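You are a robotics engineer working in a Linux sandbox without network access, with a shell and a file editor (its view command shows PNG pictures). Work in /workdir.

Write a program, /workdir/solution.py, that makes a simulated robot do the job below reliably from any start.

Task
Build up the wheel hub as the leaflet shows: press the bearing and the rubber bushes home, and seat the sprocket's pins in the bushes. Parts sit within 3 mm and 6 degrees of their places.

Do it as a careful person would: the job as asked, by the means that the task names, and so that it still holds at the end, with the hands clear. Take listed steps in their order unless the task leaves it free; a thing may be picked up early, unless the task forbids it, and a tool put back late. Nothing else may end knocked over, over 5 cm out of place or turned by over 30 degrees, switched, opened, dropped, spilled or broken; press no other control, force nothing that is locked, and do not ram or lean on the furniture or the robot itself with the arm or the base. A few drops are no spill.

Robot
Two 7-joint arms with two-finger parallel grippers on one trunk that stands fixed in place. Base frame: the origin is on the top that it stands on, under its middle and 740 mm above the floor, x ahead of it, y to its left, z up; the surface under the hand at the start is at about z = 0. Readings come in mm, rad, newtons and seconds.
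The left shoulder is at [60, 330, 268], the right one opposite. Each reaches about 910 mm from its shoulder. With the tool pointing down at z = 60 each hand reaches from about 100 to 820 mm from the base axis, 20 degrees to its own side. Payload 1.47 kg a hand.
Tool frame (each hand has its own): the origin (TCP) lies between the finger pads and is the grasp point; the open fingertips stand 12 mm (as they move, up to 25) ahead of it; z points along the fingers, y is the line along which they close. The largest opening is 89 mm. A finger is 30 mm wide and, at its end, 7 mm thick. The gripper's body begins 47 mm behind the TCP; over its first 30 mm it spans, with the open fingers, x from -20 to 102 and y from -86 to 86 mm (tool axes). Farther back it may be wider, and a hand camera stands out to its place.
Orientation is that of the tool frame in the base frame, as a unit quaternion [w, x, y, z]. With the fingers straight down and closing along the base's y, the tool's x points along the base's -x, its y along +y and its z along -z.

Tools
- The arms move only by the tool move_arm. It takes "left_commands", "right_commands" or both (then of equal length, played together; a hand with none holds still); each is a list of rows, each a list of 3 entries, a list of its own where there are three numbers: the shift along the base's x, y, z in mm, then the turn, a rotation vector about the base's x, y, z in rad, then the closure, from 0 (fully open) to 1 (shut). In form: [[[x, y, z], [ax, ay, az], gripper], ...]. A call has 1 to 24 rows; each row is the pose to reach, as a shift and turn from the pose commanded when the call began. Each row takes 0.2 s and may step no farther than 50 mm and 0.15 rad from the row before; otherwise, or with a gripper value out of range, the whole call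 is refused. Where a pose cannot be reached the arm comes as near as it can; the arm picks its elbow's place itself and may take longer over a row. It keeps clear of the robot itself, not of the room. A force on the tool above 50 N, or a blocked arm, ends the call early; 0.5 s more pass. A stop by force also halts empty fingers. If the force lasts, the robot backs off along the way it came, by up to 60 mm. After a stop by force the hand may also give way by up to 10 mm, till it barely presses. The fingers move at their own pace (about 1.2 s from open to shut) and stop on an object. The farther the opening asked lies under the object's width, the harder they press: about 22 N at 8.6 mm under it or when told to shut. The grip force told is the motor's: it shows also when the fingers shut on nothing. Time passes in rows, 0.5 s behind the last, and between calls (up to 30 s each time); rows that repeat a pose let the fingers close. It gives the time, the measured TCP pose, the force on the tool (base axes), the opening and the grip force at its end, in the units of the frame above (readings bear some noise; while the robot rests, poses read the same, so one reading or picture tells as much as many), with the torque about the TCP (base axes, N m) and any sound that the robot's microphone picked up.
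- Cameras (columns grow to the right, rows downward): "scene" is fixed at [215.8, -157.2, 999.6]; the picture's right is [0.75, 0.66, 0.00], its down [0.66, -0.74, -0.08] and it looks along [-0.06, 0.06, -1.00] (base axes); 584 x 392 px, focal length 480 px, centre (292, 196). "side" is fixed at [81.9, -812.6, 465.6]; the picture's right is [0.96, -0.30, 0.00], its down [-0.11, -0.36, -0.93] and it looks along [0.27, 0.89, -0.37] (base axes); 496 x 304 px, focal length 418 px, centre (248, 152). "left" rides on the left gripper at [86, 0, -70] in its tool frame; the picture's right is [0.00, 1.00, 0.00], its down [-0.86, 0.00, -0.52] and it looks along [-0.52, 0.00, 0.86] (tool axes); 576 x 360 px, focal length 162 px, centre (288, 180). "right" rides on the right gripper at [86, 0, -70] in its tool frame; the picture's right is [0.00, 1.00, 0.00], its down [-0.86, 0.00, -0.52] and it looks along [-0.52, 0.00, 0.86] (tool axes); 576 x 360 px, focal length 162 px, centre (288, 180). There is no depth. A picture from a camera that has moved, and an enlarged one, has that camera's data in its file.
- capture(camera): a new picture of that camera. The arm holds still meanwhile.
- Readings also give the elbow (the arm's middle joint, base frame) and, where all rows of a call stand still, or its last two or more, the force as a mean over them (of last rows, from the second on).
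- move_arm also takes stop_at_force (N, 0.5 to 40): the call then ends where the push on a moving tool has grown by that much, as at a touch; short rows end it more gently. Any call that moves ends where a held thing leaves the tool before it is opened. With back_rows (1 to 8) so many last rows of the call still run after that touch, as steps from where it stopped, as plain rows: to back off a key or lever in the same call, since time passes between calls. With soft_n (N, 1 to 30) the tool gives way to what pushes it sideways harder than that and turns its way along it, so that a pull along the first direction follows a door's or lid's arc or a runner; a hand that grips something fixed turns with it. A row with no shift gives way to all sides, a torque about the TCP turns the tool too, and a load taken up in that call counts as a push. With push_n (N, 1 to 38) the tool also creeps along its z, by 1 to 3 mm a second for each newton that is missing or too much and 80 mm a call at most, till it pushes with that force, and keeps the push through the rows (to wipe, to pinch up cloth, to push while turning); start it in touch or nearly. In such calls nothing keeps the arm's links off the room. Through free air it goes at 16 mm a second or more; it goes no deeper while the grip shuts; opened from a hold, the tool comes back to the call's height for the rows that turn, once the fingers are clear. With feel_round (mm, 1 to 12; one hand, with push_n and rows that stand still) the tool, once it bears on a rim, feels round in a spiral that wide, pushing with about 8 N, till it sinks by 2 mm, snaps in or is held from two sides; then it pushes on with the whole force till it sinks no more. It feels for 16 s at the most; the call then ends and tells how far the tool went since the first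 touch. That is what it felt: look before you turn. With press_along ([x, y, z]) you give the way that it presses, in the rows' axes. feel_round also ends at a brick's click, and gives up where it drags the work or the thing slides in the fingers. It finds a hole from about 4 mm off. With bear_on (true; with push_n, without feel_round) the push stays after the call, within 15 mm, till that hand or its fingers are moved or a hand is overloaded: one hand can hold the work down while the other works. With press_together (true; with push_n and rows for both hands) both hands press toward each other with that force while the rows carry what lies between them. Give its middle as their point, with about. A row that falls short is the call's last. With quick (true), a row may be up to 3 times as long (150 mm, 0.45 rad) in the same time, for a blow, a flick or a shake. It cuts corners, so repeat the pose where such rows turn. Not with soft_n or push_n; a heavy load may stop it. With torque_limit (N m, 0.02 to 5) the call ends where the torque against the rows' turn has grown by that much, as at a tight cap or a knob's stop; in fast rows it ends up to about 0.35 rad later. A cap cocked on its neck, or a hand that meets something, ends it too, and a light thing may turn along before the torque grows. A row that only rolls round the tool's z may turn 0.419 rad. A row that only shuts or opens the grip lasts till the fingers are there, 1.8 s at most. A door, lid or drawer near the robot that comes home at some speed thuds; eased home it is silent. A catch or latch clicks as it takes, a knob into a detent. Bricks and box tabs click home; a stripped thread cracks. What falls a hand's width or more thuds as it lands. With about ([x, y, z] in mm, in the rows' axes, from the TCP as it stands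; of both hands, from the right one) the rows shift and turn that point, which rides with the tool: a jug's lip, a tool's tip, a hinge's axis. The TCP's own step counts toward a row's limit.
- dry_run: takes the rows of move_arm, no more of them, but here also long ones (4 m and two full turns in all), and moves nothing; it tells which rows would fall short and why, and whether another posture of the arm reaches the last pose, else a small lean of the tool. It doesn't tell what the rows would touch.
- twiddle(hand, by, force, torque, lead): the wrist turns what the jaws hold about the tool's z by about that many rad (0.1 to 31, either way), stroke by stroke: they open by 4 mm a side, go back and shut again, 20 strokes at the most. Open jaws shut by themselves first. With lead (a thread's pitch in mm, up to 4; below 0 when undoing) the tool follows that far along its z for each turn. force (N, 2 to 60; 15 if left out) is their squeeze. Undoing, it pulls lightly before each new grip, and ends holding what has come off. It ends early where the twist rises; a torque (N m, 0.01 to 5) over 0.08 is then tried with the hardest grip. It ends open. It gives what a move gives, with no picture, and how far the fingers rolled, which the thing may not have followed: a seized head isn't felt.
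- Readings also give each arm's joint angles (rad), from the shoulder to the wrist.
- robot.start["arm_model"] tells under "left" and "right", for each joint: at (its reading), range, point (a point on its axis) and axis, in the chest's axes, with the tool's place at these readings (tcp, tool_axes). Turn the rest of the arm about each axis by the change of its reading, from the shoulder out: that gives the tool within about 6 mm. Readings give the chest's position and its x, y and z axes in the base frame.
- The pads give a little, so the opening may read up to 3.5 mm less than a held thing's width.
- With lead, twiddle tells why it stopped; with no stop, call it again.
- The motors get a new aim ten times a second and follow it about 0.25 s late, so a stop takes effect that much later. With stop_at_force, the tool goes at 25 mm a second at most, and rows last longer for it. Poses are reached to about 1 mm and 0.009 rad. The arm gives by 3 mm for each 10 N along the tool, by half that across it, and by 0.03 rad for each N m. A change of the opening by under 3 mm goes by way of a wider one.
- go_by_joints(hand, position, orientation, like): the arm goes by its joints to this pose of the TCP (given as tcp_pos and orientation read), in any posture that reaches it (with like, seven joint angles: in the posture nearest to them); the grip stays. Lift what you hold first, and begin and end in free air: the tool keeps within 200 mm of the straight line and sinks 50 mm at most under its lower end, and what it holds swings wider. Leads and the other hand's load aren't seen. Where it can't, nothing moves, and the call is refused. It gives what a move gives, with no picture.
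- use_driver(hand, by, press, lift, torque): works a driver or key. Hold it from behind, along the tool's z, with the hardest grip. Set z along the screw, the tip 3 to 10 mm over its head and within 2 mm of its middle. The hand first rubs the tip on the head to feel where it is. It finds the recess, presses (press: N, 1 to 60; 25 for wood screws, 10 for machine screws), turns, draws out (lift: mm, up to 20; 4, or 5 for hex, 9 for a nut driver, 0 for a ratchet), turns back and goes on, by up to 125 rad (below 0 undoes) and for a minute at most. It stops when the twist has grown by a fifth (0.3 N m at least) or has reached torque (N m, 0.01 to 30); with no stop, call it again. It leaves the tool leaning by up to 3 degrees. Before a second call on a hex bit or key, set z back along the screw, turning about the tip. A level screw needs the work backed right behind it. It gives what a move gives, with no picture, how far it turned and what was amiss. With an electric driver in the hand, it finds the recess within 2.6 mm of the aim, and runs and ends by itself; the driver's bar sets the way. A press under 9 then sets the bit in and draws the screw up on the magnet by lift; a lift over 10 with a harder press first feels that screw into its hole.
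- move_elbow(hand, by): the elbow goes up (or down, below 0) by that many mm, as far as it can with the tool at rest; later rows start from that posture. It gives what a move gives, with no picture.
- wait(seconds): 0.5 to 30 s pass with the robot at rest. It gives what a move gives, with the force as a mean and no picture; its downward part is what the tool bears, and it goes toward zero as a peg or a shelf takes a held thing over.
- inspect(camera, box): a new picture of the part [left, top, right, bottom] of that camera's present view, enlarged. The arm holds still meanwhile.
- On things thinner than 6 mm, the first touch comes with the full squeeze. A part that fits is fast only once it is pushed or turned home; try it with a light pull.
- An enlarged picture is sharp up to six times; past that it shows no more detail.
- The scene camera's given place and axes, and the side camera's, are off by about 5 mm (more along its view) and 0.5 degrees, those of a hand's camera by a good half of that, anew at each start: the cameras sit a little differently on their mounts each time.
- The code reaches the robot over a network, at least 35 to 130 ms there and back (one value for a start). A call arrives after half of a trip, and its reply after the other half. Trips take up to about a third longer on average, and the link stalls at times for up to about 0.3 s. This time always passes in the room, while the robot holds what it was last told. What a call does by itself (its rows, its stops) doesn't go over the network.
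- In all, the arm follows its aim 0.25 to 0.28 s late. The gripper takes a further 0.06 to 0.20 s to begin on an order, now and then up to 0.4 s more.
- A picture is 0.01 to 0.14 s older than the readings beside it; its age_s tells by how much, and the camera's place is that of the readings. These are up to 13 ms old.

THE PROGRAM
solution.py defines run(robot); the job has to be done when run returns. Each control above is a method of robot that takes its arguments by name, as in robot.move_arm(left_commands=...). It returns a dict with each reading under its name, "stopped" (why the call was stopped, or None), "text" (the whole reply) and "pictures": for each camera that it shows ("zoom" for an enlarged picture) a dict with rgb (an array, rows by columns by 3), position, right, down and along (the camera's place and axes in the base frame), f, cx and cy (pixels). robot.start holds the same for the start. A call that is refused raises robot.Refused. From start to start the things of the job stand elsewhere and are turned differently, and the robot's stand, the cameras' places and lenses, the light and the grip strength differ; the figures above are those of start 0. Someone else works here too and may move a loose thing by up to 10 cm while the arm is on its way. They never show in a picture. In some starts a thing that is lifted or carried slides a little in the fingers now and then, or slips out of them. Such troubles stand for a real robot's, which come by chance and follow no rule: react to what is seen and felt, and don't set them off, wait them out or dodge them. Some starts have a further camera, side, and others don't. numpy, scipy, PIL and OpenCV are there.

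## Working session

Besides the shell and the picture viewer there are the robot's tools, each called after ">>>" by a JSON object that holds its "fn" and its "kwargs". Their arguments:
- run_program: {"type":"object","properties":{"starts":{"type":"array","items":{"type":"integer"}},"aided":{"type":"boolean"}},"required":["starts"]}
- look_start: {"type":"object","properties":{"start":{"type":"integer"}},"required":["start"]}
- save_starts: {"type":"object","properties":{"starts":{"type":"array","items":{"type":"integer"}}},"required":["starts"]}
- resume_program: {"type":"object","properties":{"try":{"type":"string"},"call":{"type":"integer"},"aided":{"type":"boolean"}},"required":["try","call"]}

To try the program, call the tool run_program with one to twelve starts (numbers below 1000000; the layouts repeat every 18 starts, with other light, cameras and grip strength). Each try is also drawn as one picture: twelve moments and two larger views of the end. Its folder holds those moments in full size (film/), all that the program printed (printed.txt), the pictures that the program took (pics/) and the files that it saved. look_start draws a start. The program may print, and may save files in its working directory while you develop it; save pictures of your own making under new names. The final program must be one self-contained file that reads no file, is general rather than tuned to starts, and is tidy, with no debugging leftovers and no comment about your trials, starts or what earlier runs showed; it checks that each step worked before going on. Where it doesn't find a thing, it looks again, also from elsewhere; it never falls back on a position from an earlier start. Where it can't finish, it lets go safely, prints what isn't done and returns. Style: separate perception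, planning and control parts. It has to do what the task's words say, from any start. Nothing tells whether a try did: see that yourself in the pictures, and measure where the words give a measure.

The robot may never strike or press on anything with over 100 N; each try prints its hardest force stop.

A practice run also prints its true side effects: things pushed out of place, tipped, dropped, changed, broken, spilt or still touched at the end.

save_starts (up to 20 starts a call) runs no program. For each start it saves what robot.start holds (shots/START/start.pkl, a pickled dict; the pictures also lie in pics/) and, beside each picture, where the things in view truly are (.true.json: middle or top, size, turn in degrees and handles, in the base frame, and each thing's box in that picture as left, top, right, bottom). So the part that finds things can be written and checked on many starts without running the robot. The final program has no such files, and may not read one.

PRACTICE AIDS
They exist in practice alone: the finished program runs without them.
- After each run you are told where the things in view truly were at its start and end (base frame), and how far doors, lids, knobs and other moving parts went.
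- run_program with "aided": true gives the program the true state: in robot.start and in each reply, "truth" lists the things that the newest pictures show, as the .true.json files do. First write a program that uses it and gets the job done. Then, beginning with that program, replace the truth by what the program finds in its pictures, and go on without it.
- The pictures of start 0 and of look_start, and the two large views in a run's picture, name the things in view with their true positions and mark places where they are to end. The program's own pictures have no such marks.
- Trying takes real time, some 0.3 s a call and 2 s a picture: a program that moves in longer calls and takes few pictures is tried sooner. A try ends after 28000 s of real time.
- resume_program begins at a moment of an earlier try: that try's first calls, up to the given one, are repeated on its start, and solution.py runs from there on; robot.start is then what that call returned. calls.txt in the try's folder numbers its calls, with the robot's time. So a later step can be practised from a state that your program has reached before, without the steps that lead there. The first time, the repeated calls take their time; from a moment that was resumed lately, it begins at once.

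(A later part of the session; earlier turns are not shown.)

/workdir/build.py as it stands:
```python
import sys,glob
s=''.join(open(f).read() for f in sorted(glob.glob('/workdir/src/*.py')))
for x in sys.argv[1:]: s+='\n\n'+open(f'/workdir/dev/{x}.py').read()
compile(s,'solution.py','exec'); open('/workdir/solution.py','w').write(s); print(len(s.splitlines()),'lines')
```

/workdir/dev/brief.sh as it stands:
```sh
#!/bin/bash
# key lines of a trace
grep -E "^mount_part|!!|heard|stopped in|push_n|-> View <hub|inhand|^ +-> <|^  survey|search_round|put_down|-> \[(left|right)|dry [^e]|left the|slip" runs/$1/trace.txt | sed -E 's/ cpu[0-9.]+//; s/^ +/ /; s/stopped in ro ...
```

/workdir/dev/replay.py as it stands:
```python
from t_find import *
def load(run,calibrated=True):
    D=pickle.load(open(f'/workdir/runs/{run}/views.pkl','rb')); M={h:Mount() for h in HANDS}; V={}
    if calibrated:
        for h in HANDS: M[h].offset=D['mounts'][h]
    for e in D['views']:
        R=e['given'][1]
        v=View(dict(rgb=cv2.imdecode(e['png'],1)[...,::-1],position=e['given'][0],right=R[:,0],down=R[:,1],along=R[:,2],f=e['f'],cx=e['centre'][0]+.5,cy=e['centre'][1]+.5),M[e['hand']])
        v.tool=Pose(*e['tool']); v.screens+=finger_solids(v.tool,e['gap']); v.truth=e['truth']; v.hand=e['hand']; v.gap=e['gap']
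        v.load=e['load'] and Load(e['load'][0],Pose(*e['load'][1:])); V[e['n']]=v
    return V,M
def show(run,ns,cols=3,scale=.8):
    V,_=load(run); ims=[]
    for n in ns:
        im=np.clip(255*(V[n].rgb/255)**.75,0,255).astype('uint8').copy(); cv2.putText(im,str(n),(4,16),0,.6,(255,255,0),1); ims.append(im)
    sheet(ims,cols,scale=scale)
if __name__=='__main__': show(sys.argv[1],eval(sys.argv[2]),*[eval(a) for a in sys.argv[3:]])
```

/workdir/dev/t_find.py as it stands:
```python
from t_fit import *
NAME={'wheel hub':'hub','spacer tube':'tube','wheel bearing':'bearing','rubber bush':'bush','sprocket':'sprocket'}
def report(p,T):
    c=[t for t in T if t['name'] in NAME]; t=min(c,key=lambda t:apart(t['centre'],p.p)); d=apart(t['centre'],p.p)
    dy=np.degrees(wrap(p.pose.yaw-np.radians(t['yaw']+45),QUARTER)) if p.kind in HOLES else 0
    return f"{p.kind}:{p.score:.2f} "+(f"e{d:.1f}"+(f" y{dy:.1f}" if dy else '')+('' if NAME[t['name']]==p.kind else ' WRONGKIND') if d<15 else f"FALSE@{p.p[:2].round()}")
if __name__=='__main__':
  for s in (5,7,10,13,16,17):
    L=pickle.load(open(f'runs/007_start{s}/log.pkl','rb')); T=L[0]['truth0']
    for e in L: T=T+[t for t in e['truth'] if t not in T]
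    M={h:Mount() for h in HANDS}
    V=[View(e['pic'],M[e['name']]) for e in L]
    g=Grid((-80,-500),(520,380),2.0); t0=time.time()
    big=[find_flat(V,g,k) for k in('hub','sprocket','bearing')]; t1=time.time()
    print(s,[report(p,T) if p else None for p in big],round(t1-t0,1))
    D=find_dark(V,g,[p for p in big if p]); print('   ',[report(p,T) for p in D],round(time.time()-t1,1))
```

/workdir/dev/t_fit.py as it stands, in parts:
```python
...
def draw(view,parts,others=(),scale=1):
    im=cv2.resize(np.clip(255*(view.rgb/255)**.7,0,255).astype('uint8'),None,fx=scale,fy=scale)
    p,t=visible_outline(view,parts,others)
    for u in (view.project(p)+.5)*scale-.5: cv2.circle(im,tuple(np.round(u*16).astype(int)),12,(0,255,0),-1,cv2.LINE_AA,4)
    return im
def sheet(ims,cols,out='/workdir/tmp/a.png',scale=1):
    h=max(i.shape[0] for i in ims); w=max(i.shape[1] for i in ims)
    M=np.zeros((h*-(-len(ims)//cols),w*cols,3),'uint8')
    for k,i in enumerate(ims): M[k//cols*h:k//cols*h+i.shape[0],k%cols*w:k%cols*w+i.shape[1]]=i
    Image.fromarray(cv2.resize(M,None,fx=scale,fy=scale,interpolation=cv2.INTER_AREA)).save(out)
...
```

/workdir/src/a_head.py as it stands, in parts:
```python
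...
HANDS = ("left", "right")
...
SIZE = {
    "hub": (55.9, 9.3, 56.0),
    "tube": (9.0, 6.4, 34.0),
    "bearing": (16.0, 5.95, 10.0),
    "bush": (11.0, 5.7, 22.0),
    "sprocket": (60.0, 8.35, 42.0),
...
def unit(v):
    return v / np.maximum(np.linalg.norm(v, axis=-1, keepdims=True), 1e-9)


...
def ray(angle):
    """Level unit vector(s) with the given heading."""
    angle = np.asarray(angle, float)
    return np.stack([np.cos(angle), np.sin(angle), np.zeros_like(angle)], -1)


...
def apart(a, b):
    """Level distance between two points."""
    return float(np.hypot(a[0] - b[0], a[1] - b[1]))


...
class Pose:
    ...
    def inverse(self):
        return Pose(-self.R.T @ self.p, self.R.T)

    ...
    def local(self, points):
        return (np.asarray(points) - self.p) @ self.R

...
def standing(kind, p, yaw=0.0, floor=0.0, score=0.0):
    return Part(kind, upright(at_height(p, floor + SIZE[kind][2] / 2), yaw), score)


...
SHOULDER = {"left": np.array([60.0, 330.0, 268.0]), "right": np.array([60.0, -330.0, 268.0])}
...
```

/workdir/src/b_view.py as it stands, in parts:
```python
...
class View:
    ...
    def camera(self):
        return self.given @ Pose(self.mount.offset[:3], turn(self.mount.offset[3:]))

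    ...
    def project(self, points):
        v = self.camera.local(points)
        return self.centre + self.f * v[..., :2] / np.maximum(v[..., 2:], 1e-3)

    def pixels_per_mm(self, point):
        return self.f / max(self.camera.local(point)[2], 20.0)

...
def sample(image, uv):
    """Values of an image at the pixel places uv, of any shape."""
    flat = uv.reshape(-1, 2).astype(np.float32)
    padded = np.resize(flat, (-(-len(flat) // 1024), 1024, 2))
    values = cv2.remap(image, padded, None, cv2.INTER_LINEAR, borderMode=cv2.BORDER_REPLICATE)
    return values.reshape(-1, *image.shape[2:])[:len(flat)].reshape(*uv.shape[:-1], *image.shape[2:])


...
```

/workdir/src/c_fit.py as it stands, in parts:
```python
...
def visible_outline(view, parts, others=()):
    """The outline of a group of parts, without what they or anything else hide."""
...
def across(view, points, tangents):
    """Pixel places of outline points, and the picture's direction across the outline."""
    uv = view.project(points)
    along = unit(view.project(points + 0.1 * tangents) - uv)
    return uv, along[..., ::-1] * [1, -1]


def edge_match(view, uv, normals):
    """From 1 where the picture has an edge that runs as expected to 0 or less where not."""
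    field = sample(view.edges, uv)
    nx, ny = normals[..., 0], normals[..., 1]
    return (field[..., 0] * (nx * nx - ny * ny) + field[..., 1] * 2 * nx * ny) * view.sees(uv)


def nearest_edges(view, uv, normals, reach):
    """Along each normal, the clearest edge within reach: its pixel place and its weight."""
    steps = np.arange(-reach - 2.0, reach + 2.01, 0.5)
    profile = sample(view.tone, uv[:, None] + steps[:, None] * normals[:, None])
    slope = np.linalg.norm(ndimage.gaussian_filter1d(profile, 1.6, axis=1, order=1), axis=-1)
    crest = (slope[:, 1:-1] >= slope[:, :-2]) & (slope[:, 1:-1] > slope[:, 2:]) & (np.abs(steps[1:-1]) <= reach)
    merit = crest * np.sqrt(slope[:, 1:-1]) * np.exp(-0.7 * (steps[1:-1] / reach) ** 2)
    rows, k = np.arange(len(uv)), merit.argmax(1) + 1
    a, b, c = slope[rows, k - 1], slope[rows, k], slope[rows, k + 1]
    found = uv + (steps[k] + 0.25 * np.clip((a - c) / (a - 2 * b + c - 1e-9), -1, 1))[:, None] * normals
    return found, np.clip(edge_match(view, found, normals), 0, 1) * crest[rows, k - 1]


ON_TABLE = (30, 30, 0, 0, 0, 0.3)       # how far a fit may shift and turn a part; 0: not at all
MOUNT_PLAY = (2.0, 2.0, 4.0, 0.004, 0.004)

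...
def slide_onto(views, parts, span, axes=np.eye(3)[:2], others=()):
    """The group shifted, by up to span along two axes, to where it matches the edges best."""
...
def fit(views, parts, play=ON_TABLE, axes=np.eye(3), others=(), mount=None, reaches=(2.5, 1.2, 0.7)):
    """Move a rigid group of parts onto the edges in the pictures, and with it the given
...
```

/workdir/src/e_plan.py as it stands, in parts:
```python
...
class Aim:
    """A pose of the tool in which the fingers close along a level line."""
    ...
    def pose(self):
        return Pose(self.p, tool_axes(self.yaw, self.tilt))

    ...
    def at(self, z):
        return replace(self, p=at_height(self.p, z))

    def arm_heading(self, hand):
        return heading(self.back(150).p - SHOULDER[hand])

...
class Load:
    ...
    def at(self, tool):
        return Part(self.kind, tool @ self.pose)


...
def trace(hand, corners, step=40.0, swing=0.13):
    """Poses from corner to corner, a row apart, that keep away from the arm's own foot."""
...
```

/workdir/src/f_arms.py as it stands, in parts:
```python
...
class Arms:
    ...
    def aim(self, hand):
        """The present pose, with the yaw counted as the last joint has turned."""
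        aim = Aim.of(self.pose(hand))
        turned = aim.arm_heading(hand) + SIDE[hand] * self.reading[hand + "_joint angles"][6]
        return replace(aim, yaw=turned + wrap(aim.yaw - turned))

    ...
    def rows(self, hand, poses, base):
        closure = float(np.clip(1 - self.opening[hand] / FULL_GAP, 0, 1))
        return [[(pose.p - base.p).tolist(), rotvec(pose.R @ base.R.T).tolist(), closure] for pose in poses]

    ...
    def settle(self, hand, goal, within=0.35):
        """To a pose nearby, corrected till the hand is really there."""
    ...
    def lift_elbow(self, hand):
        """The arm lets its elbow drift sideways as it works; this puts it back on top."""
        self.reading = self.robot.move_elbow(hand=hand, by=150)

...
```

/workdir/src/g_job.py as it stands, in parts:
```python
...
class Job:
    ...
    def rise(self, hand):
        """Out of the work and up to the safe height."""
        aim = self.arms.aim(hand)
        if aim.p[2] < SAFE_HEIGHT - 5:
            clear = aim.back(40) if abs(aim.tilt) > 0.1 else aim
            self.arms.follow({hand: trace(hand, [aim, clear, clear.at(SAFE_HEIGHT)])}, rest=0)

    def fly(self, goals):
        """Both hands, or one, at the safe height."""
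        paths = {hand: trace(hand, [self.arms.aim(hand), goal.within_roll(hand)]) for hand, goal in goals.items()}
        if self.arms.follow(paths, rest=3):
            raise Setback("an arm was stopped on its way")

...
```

```bash
cd /workdir; dev/brief.sh 009_start7 | head -48; grep -n -B14 -m1 "didn't get to" runs/009_start7/trace.txt | cut -c1-330
```

```text
mount_part tube
 survey
 -> View <hub [283.   26.5  28. ] lean0.0 yaw25.7 s0.00 true[285.0, 25.0, 28.0] tilt0 yaw26>
 -> View <hub [282.6  24.   28. ] lean0.0 yaw25.7 s0.00 true[285.0, 25.0, 28.0] tilt0 yaw26>
 -> View <hub [285.3  24.   28. ] lean0.0 yaw25.7 s0.00 true[285.0, 25.0, 28.0] tilt0 yaw26>
 -> View <hub [282.5  23.1  28. ] lean0.0 yaw25.5 s0.00 true[285.0, 25.0, 28.0] tilt0 yaw26>
 -> View <hub [284.2  26.8  28. ] lean0.0 yaw25.4 s0.00 true[285.0, 25.0, 28.0] tilt0 yaw26>
 -> View <hub [287.7  23.9  28. ] lean0.0 yaw25.4 s0.00 true[285.0, 25.0, 28.0] tilt0 yaw26>
 -> [right, Aim([84.1 21.  48. ] 15 28), 40.0] 
 -> <tube [79.  18.7 17. ] lean0.0 yaw0.0 s0.70 true[79.0, 19.0, 17.0] tilt0> 
 put_down right
 #58 t109.3 9 {'stop_at_force': 2} r [136.6 -47.4  48.1] F[0.3 0.5 1. ] gap18.0 S:touch
 -> [right, Aim([130.7 -45.8  46.7] 0 0), 40.0] 
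 -> <tube [130.4 -45.9  17. ] lean0.0 yaw59.6 s0.86 true[131.0, -45.0, 17.0] tilt0> 
 -> View <hub [284.8  24.   28. ] lean0.0 yaw25.5 s0.00 true[285.0, 25.0, 28.0] tilt0 yaw26>
 -> <tube [284.3  22.7 101.5] lean1.5 yaw59.6 s0.73 true[285.0, 23.0, 101.0] tilt0> 
 -> None inhand [-1.5 -0.5 29.6]
 #78 t137.2 14 {'stop_at_force': 4} r [285.3  24.3  85.3] F[-0.6  0.1 -0.9] gap17.4 S:touch
mount_part bearing
 -> [left, Aim([282.7 184.5  28.8] -75 0), 54.0] 
 -> <bearing [283.  184.3   5. ] lean0.0 yaw0.0 s0.94 true[284.0, 184.0, 5.0] tilt0> 
 !! Setback("the fingers didn't close on the bearing")
 !! Setback("the fingers didn't close on the bearing")
mount_part bearing
 survey
 -> [left, Aim([237.1 213.7  28.8] -90 0), 54.0] 
 -> <bearing [237.4 213.9   5. ] lean0.0 yaw0.0 s0.92 true[238.0, 213.0, 5.0] tilt0> 
 -> View <hub [284.2  24.9  28. ] lean0.0 yaw25.7 s0.00 true[285.0, 25.0, 28.0] tilt0 yaw26>
 -> <bearing [284.3  22.   88.4] lean0.5 yaw0.1 s0.82 true[285.0, 22.0, 89.0] tilt0> 
 -> None inhand [ 1.3  1.1 23.8]
 #143 t245.8 12 {'stop_at_force': 5} l [284.1  24.9  80.7] F[-0.8  0.  -0.2] gap0.0 S:touch
 #144 t247.6 6 {'push_n': 14} l [284.4  24.5  80.4] F[-4.2  5.7 13.9] gap0.0  
mount_part bush
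 #149 dry right hand would fall short: row 8, 9, 10, 11 (row 8: the arm would meet the other arm; short by 73.0 mm and 0.0 rad; another posture of the arm reaches the las
 #150 dry right hand would fall short: row 7, 8, 9, 10, 11 (row 7: the arm would meet the other arm; short by 12.0 mm and 0.0 rad; another posture of the arm reaches the 
 #151 dry right hand would fall short: row 7, 8, 9, 10, 11 (row 7: the arm would meet the other arm; short by 4.0 mm and 0.017 rad; another posture of the arm reaches the
 #152 dry right hand would fall short: row 7, 8, 9, 10, 11 (row 7: the arm would meet the other arm; short by 16.0 mm and 0.0 rad; another posture of the arm reaches the 
 #153 dry right hand would fall short: row 7, 8, 9, 10, 11 (row 7: the arm would meet the other arm; short by 22.0 mm and 0.052 rad; another posture of the arm reaches th
 #154 dry right hand would fall short: row 7, 8, 9, 10, 11 (row 7: the arm would meet the other arm; short by 21.0 mm and 0.0 rad; another posture of the arm reaches the 
 #155 dry right hand would fall short: row 7, 8, 9, 10, 11 (row 7: the arm would meet the other arm; short by 19.0 mm and 0.052 rad; another posture of the arm reaches th
 #156 dry right hand would fall short: row 7, 8, 9, 10, 11 (row 7: the arm would meet the robot's body; short by 21.0 mm and 0.017 rad; another posture of the arm reaches
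 #157 dry right hand would fall short: row 7, 8, 9, 10, 11 (row 7: the arm would meet the other arm; short by 7.0 mm and 0.017 rad; another posture of the arm reaches the
 #158 dry right hand would fall short: row 7, 8, 9, 10, 11 (row 7: the arm would meet the robot's body; short by 24.0 mm and 0.017 rad; another posture of the arm reaches
 #159 dry right hand would fall short: row 7, 8, 9, 10, 11 (row 7: the arm would meet the other arm; short by 13.0 mm and 0.052 rad; another posture of the arm reaches th
 #160 dry right hand would fall short: row 7, 8, 9, 10, 11 (row 7: the arm would meet the other arm; short by 12.0 mm and 0.017 rad; another posture of the arm reaches th
 #161 dry right hand would fall short: row 7, 8, 9, 10, 11 (row 7: the arm would meet the other arm; short by 18.0 mm and 0.07 rad; another posture of the arm reaches the
 #162 dry right hand would fall short: row 8, 9, 10, 11 (row 8: the arm would meet the robot's body; short by 80.0 mm and 0.0 rad; another posture of the arm reaches the 
 #163 dry right hand would fall short: row 8, 9, 10, 11 (row 8: the arm would meet the other arm; short by 84.0 mm and 0.0 rad; another posture of the arm reaches the las
483-      route 4 z360 room 30
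484-      #290 t456.3 16  r [ 240.8 -276.5  100. ] F[ 0.4 -0.4 -0.2] gap62.0 j7 -0.3 el450  
485-    #291 inspect right [178, 91, 399, 229]
486-    confirm [View] <sprocket [ 241.5 -276.5   21. ] lean0.0 yaw53.9 s0.90 true[242.0, -276.0, 21.0] tilt0 yaw54>
487-      -> <sprocket [ 242.3 -277.    21. ] lean0.0 yaw53.9 s0.95 true[242.0, -276.0, 21.0] tilt0 yaw54>  cpu0.1
488-    #292 t458.3 4  r [ 243.  -276.3   86.1] F[-0.2  0.4 -0.3] gap62.0 j7 -0.3 el476  
489-    #293 t459.3 2  r [ 243.2 -277.2   86.3] F[0.2 1.3 0.2] gap62.0 j7 -0.3 el475  
490-    #294 t460.4 2  r [ 241.4 -277.8   86.2] F[0.7 0.7 1.1] gap62.0 j7 -0.3 el474  
491-    #295 t461.4 2  r [ 242.4 -276.3   86.2] F[-0.6 -0.2  0. ] gap62.0 j7 -0.2 el476  
492-    #296 t462.4 10 {'stop_at_force': 6} r [ 242.4 -276.9   80.8] F[0.5 0.4 0.5] gap62.0 j7 -0.2 el481  
493-    #297 t463.3 5  r [ 242.5 -276.8   81. ] F[0.  0.3 0.1] gap62.0 j7 -0.2 el481  
494-    #298 t464.1 4  r [ 242.5 -276.8   81. ] F[-0.8 -0.7  0.3] gap62.0 j7 -0.2 el481  
495-    #299 t465.0 4  r [ 242.5 -276.9   81. ] F[-0.1 -0.1 -0.3] gap62.0 j7 -0.2 el481  
496-    #300 t465.8 4  r [ 242.5 -276.8   81. ] F[ 0.8  0.  -0.4] gap62.0 j7 -0.2 el481  
497:    !! Setback("the right hand didn't get to its place")
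```

```bash
cd /workdir; grep -c snap runs/009_start0/trace.txt; grep -B12 -m1 "#290" runs/009_start7/trace.txt | cut -c1-250; grep -m1 "#149" runs/009_start7/trace.txt; cat > dev/e6.py <<'E'
def run(robot):
    job=Job(robot); A=job.arms; out=[]
    print({k:[j['range'] for j in v['joints']] if 'joints' in v else list(v) for k,v in robot.start['arm_model'].items() if isinstance(v,dict)})
    out.append(str(robot.start['arm_model']))
    def test(hand,p,roll,tilt=0):
        a=Aim(np.array(p,float),0.); a=Aim(a.p,a.arm_heading(hand)+np.radians(roll),np.radians(tilt)); s=A.aim(hand)
        P=trace(hand,[s,a.at(200)],150,.8)+[a.at(z).pose for z in (150,120,100,80,60,50,40,28)]
        r=robot.dry_run(**{hand+'_commands':A.rows(hand,P,A.pose(hand))})
        out.append(f"{hand} {np.round(p[:2])} r{apart(p,SHOULDER[hand]):.0f} roll{roll} tilt{tilt} n{len(P)-8}: {r['text'][:330]}")
    for h in HANDS: job.rise(h)
    job.fly({'left':Aim(np.array([200.,680,360]),1.2),'right':Aim(np.array([350.,-300,340]),0.3)})
    for h in HANDS: A.lift_elbow(h); out.append(str(A.reading[h+'_joint angles'])+str(A.reading[h+'_elbow']))
    for r in (140,170,190,210,230,250):
        for roll in (-100,0,100): test('right',SHOULDER['right']+r*ray(.3),roll)
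    for r in (150,190):
        for tilt in (10,20,30): test('right',SHOULDER['right']+r*ray(.3),0,tilt)
    for p in ((82,143,0),(60,190,0),(150,220,0),(200,300,0),(20,120,0)):
        for roll in (-100,-50,0,50,100): test('right',p,roll)
    open('out.txt','w').write('\n'.join(out))
E
python3 build.py e6
```

```text
5
    #285 t444.6 6  l [267.1  60.  126.1] F[ 0.5 -0.5  0.2] gap0.0 j7 -0.1 el554  
mount_part sprocket
  pick <sprocket [ 241.5 -276.5   21. ] lean0.0 yaw53.9 s0.90 true[242.0, -276.0, 21.0] tilt0 yaw54>
    plan_grasp <sprocket [ 241.5 -276.5   21. ] lean0.0 yaw53.9 s0.90 true[242.0, -276.0, 21.0] tilt0 yaw54>
      take_over right
        #286 t446.6 6  l [266.9  60.8 338.7] F[ 0.  -0.7 -0.3] gap0.0 j7 -0.0 el537  
        #287 t450.2 15  l [300.4 498.9 362.8] F[-0.3 -1.8 -0.5] gap0.0 j7 -0.2 el391  
        #288 t452.3 move_elbow {'hand': 'left', 'by': 150} [-0.44, -0.62, -0.117, 2.201, -0.065, 1.559, -1.136] [-55.8, 279.6, 535.8] [300.5, 498.4, 362.8] None
      #289 dry every row is in reach
      -> [right, Aim([ 241.5 -276.5   51. ] 15 0), 62.0]  cpu0.1
    travel right Aim([ 241.5 -276.5  101. ] 15 0) 62.0
      route 4 z360 room 30
      #290 t456.3 16  r [ 240.8 -276.5  100. ] F[ 0.4 -0.4 -0.2] gap62.0 j7 -0.3 el450  
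      #149 dry right hand would fall short: row 8, 9, 10, 11 (row 8: the arm would meet the other arm; short by 73.0 mm and 0.0 rad; another posture of the arm reaches the last pose)
1517 lines
```

>>> {"fn": "run_program", "kwargs": {"starts": [7], "aided": true}}

```text
start 7: the program ran to its end; ended at 18 s after 54 calls; force stops 0; side effects: none; picture: runs/010_start7/film.png
truly, at the start (base frame, mm): wheel hub middle [285.0, 25.0, 28.0], turned -19.0 degrees; spacer tube middle [79.0, 19.0, 17.0], turned 21.0 degrees; sprocket middle [242.0, -276.0, 21.0], turned 9.0 degrees; wheel bearing middle [284.0, 184.0, 5.0], turned 126.0 degrees; rubber bush middle [285.0, -120.0, 11.0], turned 142.0 degrees; rubber bush middle [184.0, -126.0, 11.0], turned -106.0 degrees; rubber bush middle [168.0, 37.0, 11.0], turned -78.0 degrees; rubber bush middle [82.0, 143.0, 11.0], turned 50.0 degrees; carburettor leaflet middle [464.0, -540.0, 133.0], turned -90.0 degrees; rusty spring middle [415.0, 285.0, 59.0], turned -90.0 degrees; wheel hub leaflet middle [573.0, -63.0, 133.0], turned -88.0 degrees; blue shroud middle [330.0, 285.0, 39.0], turned -90.0 degrees; brass float middle [235.0, -415.0, 18.0], turned -90.0 degrees; new spring middle [385.0, 370.0, 59.0], turned -90.0 degrees; carburettor body middle [209.0, -540.0, 38.0], turned -90.0 degrees; top eye middle [245.0, 300.0, 21.0], turned -90.0 degrees
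truly, at the end (base frame, mm): wheel hub middle [285.0, 25.0, 28.0], turned -19.0 degrees; spacer tube middle [79.0, 19.0, 17.0], turned 21.0 degrees; sprocket middle [242.0, -276.0, 21.0], turned 9.0 degrees; wheel bearing middle [284.0, 184.0, 5.0], turned 126.0 degrees; rubber bush middle [285.0, -120.0, 11.0], turned 142.0 degrees; rubber bush middle [184.0, -126.0, 11.0], turned -106.0 degrees; rubber bush middle [168.0, 37.0, 11.0], turned -78.0 degrees; rubber bush middle [82.0, 143.0, 11.0], turned 50.0 degrees; brass float middle [235.0, -415.0, 18.0], turned -90.0 degrees; carburettor leaflet middle [464.0, -540.0, 133.0], turned -90.0 degrees; scrap tray middle [325.0, 645.0, 15.0], turned -90.0 degrees; float chamber lid middle [150.0, -415.0, 17.0], turned -90.0 degrees; wheel hub leaflet middle [573.0, -63.0, 133.0], turned -88.0 degrees; carburettor body middle [209.0, -540.0, 38.0], turned -90.0 degrees; fuel union middle [70.0, -408.0, 6.0], turned -90.0 degrees
{'left': ['at', 'range', 'point', 'axis', 'slides', 'tcp', 'tool_axes'], 'right': ['at', 'range', 'point', 'axis', 'slides', 'tcp', 'tool_axes']}
```

```bash
cd /workdir; head -1 runs/010_start7/out.txt | cut -c1-1500; tail -n +2 runs/010_start7/out.txt | sed -E 's/right hand would fall short: //; s/the arm would meet/MEET/; s/another posture of the arm reaches the last pose/OTHER/; s/every row is in reach/ok/' | cut -c7-200
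```

```text
{'left': {'at': [0.84596, -0.27663, -0.17855, 2.01376, -0.04957, 1.40063, -2.45882], 'range': [[-3.05433, 3.05433], [-2.02458, 2.05949], [-3.05433, 3.05433], [-0.05236, 3.15905], [-3.05433, 3.05433], [-1.65806, 3.10669], [-3.05433, 3.05433]], 'point': [[60.0, 330.0, 0.0], [60.0, 330.0, 0.0], [6.9, 389.9, 281.9], [46.9, 358.9, 296.0], [321.4, 140.7, 314.3], [321.4, 140.7, 314.3], [380.4, 92.8, 217.3]], 'axis': [[0.0, 0.0, -1.0], [0.7486, 0.6631, 0.0], [0.1811, -0.2045, -0.962], [0.6233, 0.7805, -0.0485], [-0.7649, 0.6215, 0.1694], [0.6306, 0.7761, 0.0002], [-0.0001, -0.0002, 1.0]], 'slides': [False, False, False, False, False, False, False], 'tcp': [380.4, 92.9, 67.5], 'tool_axes': [[-1.0, -0.0005, -0.0001], [-0.0005, 1.0, 0.0002], [0.0001, 0.0002, -1.0]]}, 'right': {'at': [-1.09973, -0.27035, 0.78418, 2.0628, 0.19827, 1.27793, 2.74924], 'range': [[-3.05433, 3.05433], [-2.02458, 2.05949], [-3.05433, 3.05433], [-0.05236, 3.15905], [-3.05433, 3.05433], [-1.65806, 3.10669], [-3.05433, 3.05433]], 'point': [[60.0, -330.0, 0.0], [60.0, -330.0, 0.0], [24.5, -260.3, 282.4], [73.8, -275.4, 292.3], [402.9, -394.9, 266.2], [402.9, -394.9, 266.2], [473.2, -423.9, 169.2]], 'axis': [[0.0, 0.0, 1.0], [0.8911, 0.4539, 0.0], [-0.1212, 0.2379, 0.9637], [0.3219, 0.9278, -0.1886], [0.8849, -0.3657, -0.2886], [0.3819, 0.9242, 0.0], [0.0, 0.0, -1.0]], 'slides': [False, False, False, False, False, False, False], 'tcp': [473.2, -423.9, 19.4], 'tool_axes': [[-1.0, -0.0005, 0.0], [-0.0005, 1.0, 0.0], [
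6, -0.34, -0.073, 2.002, -0.026, 1.478, 0.04][34.2, 290.1, 561.3]
9, -0.66, 0.208, 2.283, 0.124, 1.504, -0.339][-74.4, -293.0, 530.2]
[ 194. -289.] r140 roll-100 tilt0 n3: row 3, 4, 5, 6, 7, 8, 9, 10, 11 (row 3: MEET the robot's body; short by 17.0 mm and 0.14 rad; no clear posture reaches the last pose from here; it does with
[ 194. -289.] r140 roll0 tilt0 n2: row 6, 7, 8, 9, 10 (row 6: joint 2, 4 at its end (1 is at the shoulder); short by 19.0 mm and 0.0 rad; OTHER)
[ 194. -289.] r140 roll100 tilt0 n3: row 3, 4, 5, 6, 7, 8, 9, 10, 11 (row 3: MEET the robot's body; short by 23.0 mm and 0.192 rad; no clear posture reaches the last pose from here; it does with
[ 222. -280.] r170 roll-100 tilt0 n3: row 10, 11 (row 10: joint 2, 4 at its end (1 is at the shoulder); short by 10.0 mm and 0.0 rad; OTHER)
[ 222. -280.] r170 roll0 tilt0 n2: row 10 (row 10: joint 2, 4 at its end (1 is at the shoulder); short by 12.0 mm and 0.0 rad; OTHER)
[ 222. -280.] r170 roll100 tilt0 n3: row 11 (row 11: joint 2, 4 at its end (1 is at the shoulder); short by 13.0 mm and 0.0 rad; OTHER)
[ 242. -274.] r190 roll-100 tilt0 n3: ok
[ 242. -274.] r190 roll0 tilt0 n2: ok
[ 242. -274.] r190 roll100 tilt0 n3: ok
[ 261. -268.] r210 roll-100 tilt0 n3: ok
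[ 261. -268.] r210 roll0 tilt0 n2: ok
[ 261. -268.] r210 roll100 tilt0 n3: ok
[ 280. -262.] r230 roll-100 tilt0 n3: ok
[ 280. -262.] r230 roll0 tilt0 n2: ok
[ 280. -262.] r230 roll100 tilt0 n3: ok
[ 299. -256.] r250 roll-100 tilt0 n3: ok
[ 299. -256.] r250 roll0 tilt0 n2: ok
[ 299. -256.] r250 roll100 tilt0 n3: ok
[ 203. -286.] r150 roll0 tilt10 n2: ok
[ 203. -286.] r150 roll0 tilt20 n2: ok
[ 203. -286.] r150 roll0 tilt30 n2: ok
[ 242. -274.] r190 roll0 tilt10 n2: ok
[ 242. -274.] r190 roll0 tilt20 n2: ok
[ 242. -274.] r190 roll0 tilt30 n2: ok
[ 82 143] r474 roll-100 tilt0 n4: ok
[ 82 143] r474 roll-50 tilt0 n4: ok
[ 82 143] r474 roll0 tilt0 n4: row 4 (row 4: MEET the other arm; short by 17.0 mm and 0.035 rad; OTHER)
[ 82 143] r474 roll50 tilt0 n4: ok
[ 82 143] r474 roll100 tilt0 n4: ok
[ 60 190] r520 roll-100 tilt0 n4: row 4, 5, 6, 7, 8, 9, 10, 11, 12 (row 4: MEET the robot's body; short by 73.0 mm and 0.052 rad; no clear posture reaches the last pose from here; it does with t
[ 60 190] r520 roll-50 tilt0 n4: row 4, 5, 6, 7, 8, 9, 10, 11, 12 (row 4: MEET the other arm; short by 40.0 mm and 0.035 rad; OTHER)
[ 60 190] r520 roll0 tilt0 n4: row 4, 5, 6, 7, 8, 9, 10, 11, 12 (row 4: MEET the other arm; short by 82.0 mm and 0.175 rad; no clear posture reaches the last pose from here; it does with the too
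[ 60 190] r520 roll50 tilt0 n4: row 4, 5, 6, 7, 8, 9, 10, 11, 12 (row 4: MEET the other arm; short by 46.0 mm and 0.175 rad; OTHER)
[ 60 190] r520 roll100 tilt0 n4: row 4, 5, 6, 7, 8, 9, 10, 11, 12 (row 4: MEET the other arm; short by 44.0 mm and 0.209 rad; no clear posture reaches the last pose from here; it does with the t
[150 220] r557 roll-100 tilt0 n4: row 4, 5, 6, 7, 8, 9, 10, 11, 12 (row 4: MEET the other arm; short by 44.0 mm and 0.052 rad; no clear posture reaches the last pose from here; it does with the 
[150 220] r557 roll-50 tilt0 n4: row 4, 5, 6, 7, 8, 9, 10, 11, 12 (row 4: MEET the other arm; short by 74.0 mm and 0.035 rad; no clear posture reaches the last pose from here; it does with the t
[150 220] r557 roll0 tilt0 n4: row 4, 5, 6, 7, 8, 9, 10, 11, 12 (row 4: MEET the other arm; short by 58.0 mm and 0.105 rad; no clear posture reaches the last pose from here; it does with the too
[150 220] r557 roll50 tilt0 n4: row 4, 5, 6, 7, 8, 9, 10, 11, 12 (row 4: MEET the other arm; short by 105.0 mm and 0.367 rad; no clear posture reaches the last pose from here; it does with the t
[150 220] r557 roll100 tilt0 n4: row 4, 5, 6, 7, 8, 9, 10, 11, 12 (row 4: MEET the other arm; short by 51.0 mm and 0.244 rad; no clear posture reaches the last pose from here; it does with the t
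[200 300] r645 roll-100 tilt0 n5: row 5, 6, 7, 8, 9, 10, 11, 12, 13 (row 5: MEET the other arm; short by 94.0 mm and 0.105 rad; no clear posture reaches the last pose from here; it does with the
[200 300] r645 roll-50 tilt0 n5: row 5, 6, 7, 8, 9, 10, 11, 12, 13 (row 5: MEET the other arm; short by 117.0 mm and 0.035 rad; no clear posture reaches the last pose from here; it does with the
[200 300] r645 roll0 tilt0 n5: row 5, 6, 7, 8, 9, 10, 11, 12, 13 (row 5: MEET the other arm; short by 115.0 mm and 0.192 rad; no clear posture reaches the last pose from here; it does with the t
[200 300] r645 roll50 tilt0 n5: row 5, 6, 7, 8, 9, 10, 11, 12, 13 (row 5: MEET the other arm; short by 121.0 mm and 0.367 rad; no clear posture reaches the last pose from here; it does with the 
[200 300] r645 roll100 tilt0 n5: row 4, 5, 6, 7, 8, 9, 10, 11, 12, 13 (row 4: MEET the other arm; short by 31.0 mm and 0.14 rad; no clear posture reaches the last pose from here; it does with th
[ 20 120] r452 roll-100 tilt0 n4: ok
[ 20 120] r452 roll-50 tilt0 n4: ok
[ 20 120] r452 roll0 tilt0 n4: ok
[ 20 120] r452 roll50 tilt0 n4: ok
[ 20 120] r452 roll100 tilt0 n4: ok
```

```bash
cd /workdir
cat > dev/t_hand.py <<'E'
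from replay import *
import t_fit
G=fit.__globals__
def variants(W):
    out=[]
    for v in W:
        part=v.load.at(v.tool)
        f=fit([v],slide_onto([v],[part],4,v.tool.R.T[[0,2]]),(5,2,5,0,.1,0),v.tool.R)
        q=v.tool.inverse()@f.pose
        out.append(f"{part.kind[:2]}{q.p-v.load.pose.p}".replace('  ',' '))
    print(' '.join(out))
W=[]
for run in ('009_start0','009_start7'):
    V,M=load(run)
    W+=[v for v in V.values() if v.load and v.f>600 and v.load.kind!='sprocket']
np.set_printoptions(precision=1)
variants(W)
orig=G['nearest_edges']
for gamma in (1.0,2.2):
    def ne(view,uv,normals,reach):
        found,w=orig(view,uv,normals,reach)
        steps=np.arange(-4.5,4.51,.5)
        pr=sample((view.rgb/255)**gamma,found[:,None]+steps[:,None]*normals[:,None]).astype(float)
        d=np.linalg.norm(np.diff(pr,axis=1),axis=-1)**2; m=(steps[1:]+steps[:-1])/2
        return found+((d*m).sum(1)/(d.sum(1)+1e-12))[:,None]*normals,w
    G['nearest_edges']=ne; variants(W)
G['nearest_edges']=orig
sheet([draw(v,[v.load.at(v.tool)])[:,108:468] for v in W],4,scale=.95)
E
python3 dev/t_hand.py
```

```text
tu[ 0.5 -0.5 0.4] be[ 0.7 1.1 -0.3] bu[-1.2 1.  2. ] bu[-0.9 1.  1.9] bu[-1.2 1.2 1.6] bu[-1.  1.2 1.3] bu[-1.3 1.1 1.9] bu[-1.1 1.1 1.6] tu[-0.9 -0.5 0.3] be[ 1.  1.2 -0.5] bu[-1.7 1.3 1.7] bu[-1.5 1.3 1.4] bu[-0.9 1.2 1.3] bu[-0.6 1.2 1. ] bu[-0.5 1.2 1.2] bu[-1.  1.2 1.5]
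tu[ 0.5 -0.5 0.5] be[ 0.7 1.1 -0.2] bu[-1.1 1.  1.8] bu[-0.9 1.  1.8] bu[-0.9 1.2 1.2] bu[-0.8 1.2 1. ] bu[-1.  1.1 1.5] bu[-0.9 1.1 1.5] tu[-0.7 -0.5 0.1] be[ 1.1 1.2 -0.5] bu[-1.3 1.2 1.2] bu[-1.3 1.2 1.2] bu[-0.5 1.2 0.8] bu[-0.5 1.2 0.9] bu[-0.3 1.2 1. ] bu[-1.  1.2 1.4]
tu[ 0.9 -0.5 0.1] be[ 0.7 1.1 -0.3] bu[-0.9 1.  1.6] bu[-0.7 1.  1.7] bu[-0.6 1.2 0.9] bu[-0.6 1.2 0.9] bu[-0.9 1.1 1.5] bu[-0.8 1.1 1.4] tu[-0.2 -0.5 -0.5] be[ 1.1 1.2 -0.5] bu[-1.  1.2 0.9] bu[-1.1 1.2 1. ] bu[0. 1.2 0.2] bu[-0.4 1.2 0.7] bu[-0.1 1.2 0.8] bu[-0.8 1.2 1.3]
```

View /workdir/tmp/a.png

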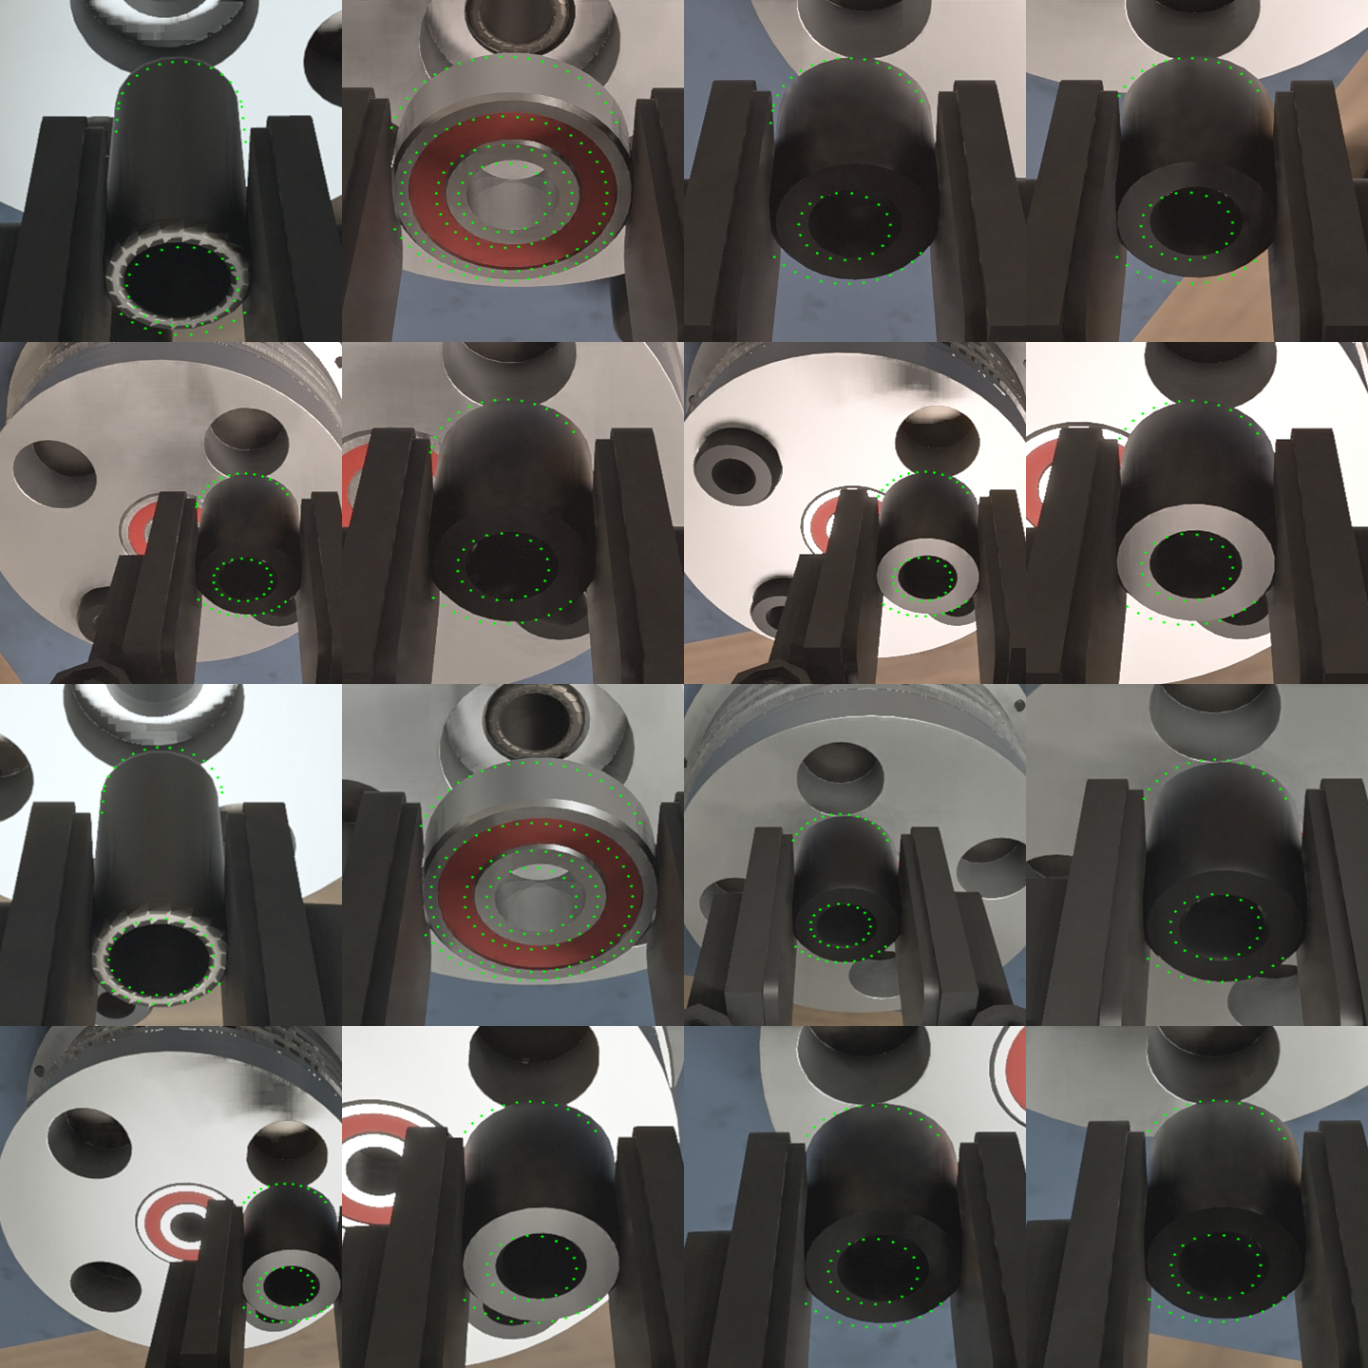

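```bash
cd /workdir; python3 - <<'E'
s=open('/workdir/src/c_fit.py').read()
old=s[s.index("    rows, k = np.arange(len(uv)), merit"):s.index("ON_TABLE =")]
new='''    rows, k = np.arange(len(uv)), merit.argmax(1) + 1
    close = steps[k, None] + np.arange(-2.5, 2.6, 0.5)
    rise = (np.diff(sample(view.rgb, uv[:, None] + close[..., None] * normals[:, None]), axis=1) ** 2).sum(-1) + 1e-6
    found = uv + ((rise * (close[:, 1:] - 0.25)).sum(1) / rise.sum(1))[:, None] * normals
    return found, np.clip(edge_match(view, found, normals), 0, 1) * crest[rows, k - 1]


'''
s=s.replace(old,new); open('/workdir/src/c_fit.py','w').write(s)
E
cat > dev/t_model.py <<'E'
from replay import *
G=fit.__globals__
np.set_printoptions(precision=2)
data={k:[] for k in('bush','tube','bearing')}
for run in ('009_start0','009_start7'):
    V,M=load(run)
    for n,v in V.items():
        if v.load and v.f>800 and v.load.kind!='sprocket':
            data[v.load.kind].append((v,fit([v],slide_onto([v],[v.load.at(v.tool)],3),(5,2,0,0,.02,0),v.tool.R),'held'))
        elif not v.load and v.f>700 and v.gap<60:
            c=[t for t in v.truth if NAME.get(t['name']) in data and apart(t['centre'],v.tool.p)<8]
            if c:
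                p=settle([v],standing(NAME[c[0]['name']],c[0]['centre']),4)
                if p: data[p.kind].append((v,p,'table'))
ims=[]
for k,D in data.items():
    for v,p,tag in D:
        P,T=visible_outline(v,[p]); uv,n=across(v,P,T); f,w=nearest_edges(v,uv,n,.8*v.pixels_per_mm(p.p))
        L=p.pose.local(P); out=unit(v.project(P+p.pose.R@np.zeros(3)+(unit(L*[1,1,0])@p.pose.R.T))-uv); 
        d=((f-uv)*n).sum(1)*np.sign((n*out).sum(1))/v.pixels_per_mm(p.p)
        r=np.hypot(L[:,0],L[:,1]); eye=p.pose.local(v.camera.p); c=(L[:,:2]@unit(eye[:2]))/r; R=SIZE[k][0]; h=SIZE[k][2]/2
        seg={'far':(r>R-.1)&(L[:,2]>h-1)&(c<-.6),'farside':(r>R-.1)&(L[:,2]>h-1)&(c>-.6),'side':(r>R-.1)&(abs(L[:,2])<h-1),'near':(r>R-.1)&(L[:,2]<-h+1)&(c>.6),'nearside':(r>R-.1)&(L[:,2]<-h+1)&(c<.6),
             'boreN':(r<7)&(c>.5),'boreF':(r<7)&(c<-.5),'boreS':(r<7)&(abs(c)<.5)}
        if k=='bearing': seg.update(s1=abs(r-8.8)<.1,s2=abs(r-13.3)<.1)
        print(k,tag,' '.join(f"{a}:{np.median(d[m&(w>.6)]):.2f}" for a,m in seg.items() if (m&(w>.6)).sum()>1),f's{p.score:.2f}')
        if tag=='table': ims.append(draw(v,[p])[40:320,148:428])
sheet(ims,5)
E
python3 dev/t_model.py
```

```text
bush table far:-0.44 farside:-0.20 side:-0.09 near:-0.17 nearside:-0.08 boreN:-0.00 boreF:0.12 boreS:0.08 s0.79
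bush held far:-0.13 farside:-0.34 side:0.01 near:-0.40 nearside:0.17 boreN:-0.05 boreF:0.16 boreS:0.13 s0.54
bush table far:-0.43 farside:-0.21 side:-0.10 near:-0.23 nearside:-0.14 boreN:-0.02 boreF:0.13 boreS:0.07 s0.81
bush held far:-0.31 farside:-0.34 near:-0.34 nearside:0.44 boreN:0.00 boreF:0.06 boreS:0.09 s0.55
bush table far:-0.57 farside:-0.24 side:-0.11 near:-0.19 nearside:-0.11 boreN:0.06 boreF:0.04 boreS:0.04 s0.71
bush held far:-0.32 farside:-0.40 side:0.19 near:-0.14 nearside:0.00 boreN:0.01 boreF:0.02 boreS:0.05 s0.50
bush table far:-0.54 farside:-0.21 side:-0.09 near:-0.22 nearside:-0.09 boreN:0.02 boreF:0.04 boreS:0.02 s0.83
bush held far:-0.23 side:-0.08 near:-0.34 nearside:0.07 boreN:0.01 boreF:0.07 boreS:0.08 s0.57
bush table far:-0.51 farside:-0.27 side:-0.10 near:-0.23 nearside:-0.07 boreN:0.05 boreF:-0.01 boreS:0.06 s0.82
bush held far:-0.25 farside:-0.43 side:0.04 near:-0.12 nearside:-0.01 boreN:0.03 boreF:0.01 boreS:0.06 s0.58
bush table far:-0.57 farside:-0.22 side:-0.09 near:-0.23 nearside:-0.07 boreN:0.02 boreF:-0.00 boreS:0.01 s0.83
bush held far:-0.27 near:-0.14 nearside:0.03 boreN:0.01 boreF:0.03 boreS:0.08 s0.76
bush table far:-0.52 farside:-0.28 side:-0.09 near:-0.16 nearside:-0.05 boreN:0.03 boreF:-0.02 boreS:0.05 s0.76
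bush held far:-0.25 farside:-0.34 near:-0.16 nearside:0.02 boreN:0.02 boreF:0.08 boreS:0.10 s0.73
bush table far:-0.30 farside:-0.17 side:-0.08 near:0.23 nearside:-0.16 boreN:-0.14 boreF:0.23 boreS:0.03 s0.88
bush held far:-0.22 farside:-0.48 near:-0.27 nearside:0.09 boreN:0.01 boreF:0.08 boreS:0.11 s0.59
tube table far:-0.21 farside:-0.15 side:-0.10 near:-0.16 nearside:-0.10 boreN:0.43 boreF:0.18 boreS:-0.04 s0.83
tube held far:-0.02 farside:-0.14 side:-0.15 near:0.04 nearside:-0.05 boreN:0.09 boreF:0.12 boreS:-0.07 s0.69
tube table far:-0.22 farside:-0.17 side:-0.06 near:-0.06 nearside:-0.07 boreN:0.45 boreF:0.15 boreS:0.27 s0.86
tube held far:-0.25 near:0.03 nearside:-0.05 boreN:0.10 boreF:0.13 boreS:0.07 s0.67
bearing table far:-0.02 farside:-0.00 side:-0.20 near:-0.00 nearside:-0.11 boreN:-0.07 boreF:0.08 boreS:0.01 s1:-0.10 s2:0.12 s0.93
bearing held far:0.02 farside:-0.18 side:0.00 near:0.04 nearside:0.06 boreN:-0.10 boreF:0.05 boreS:0.05 s1:-0.18 s2:0.05 s0.77
bearing table far:-0.02 farside:-0.02 side:-0.12 near:-0.03 nearside:-0.10 boreN:-0.10 boreF:0.05 boreS:-0.03 s1:-0.14 s2:0.10 s0.94
bearing table far:-0.04 farside:-0.04 side:-0.24 near:-0.01 nearside:-0.12 boreN:-0.09 boreF:0.03 boreS:-0.03 s1:-0.15 s2:0.11 s0.92
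bearing held far:0.05 farside:-0.08 near:0.08 nearside:0.08 boreN:-0.13 boreF:0.03 boreS:0.06 s1:-0.15 s2:0.06 s0.80
```

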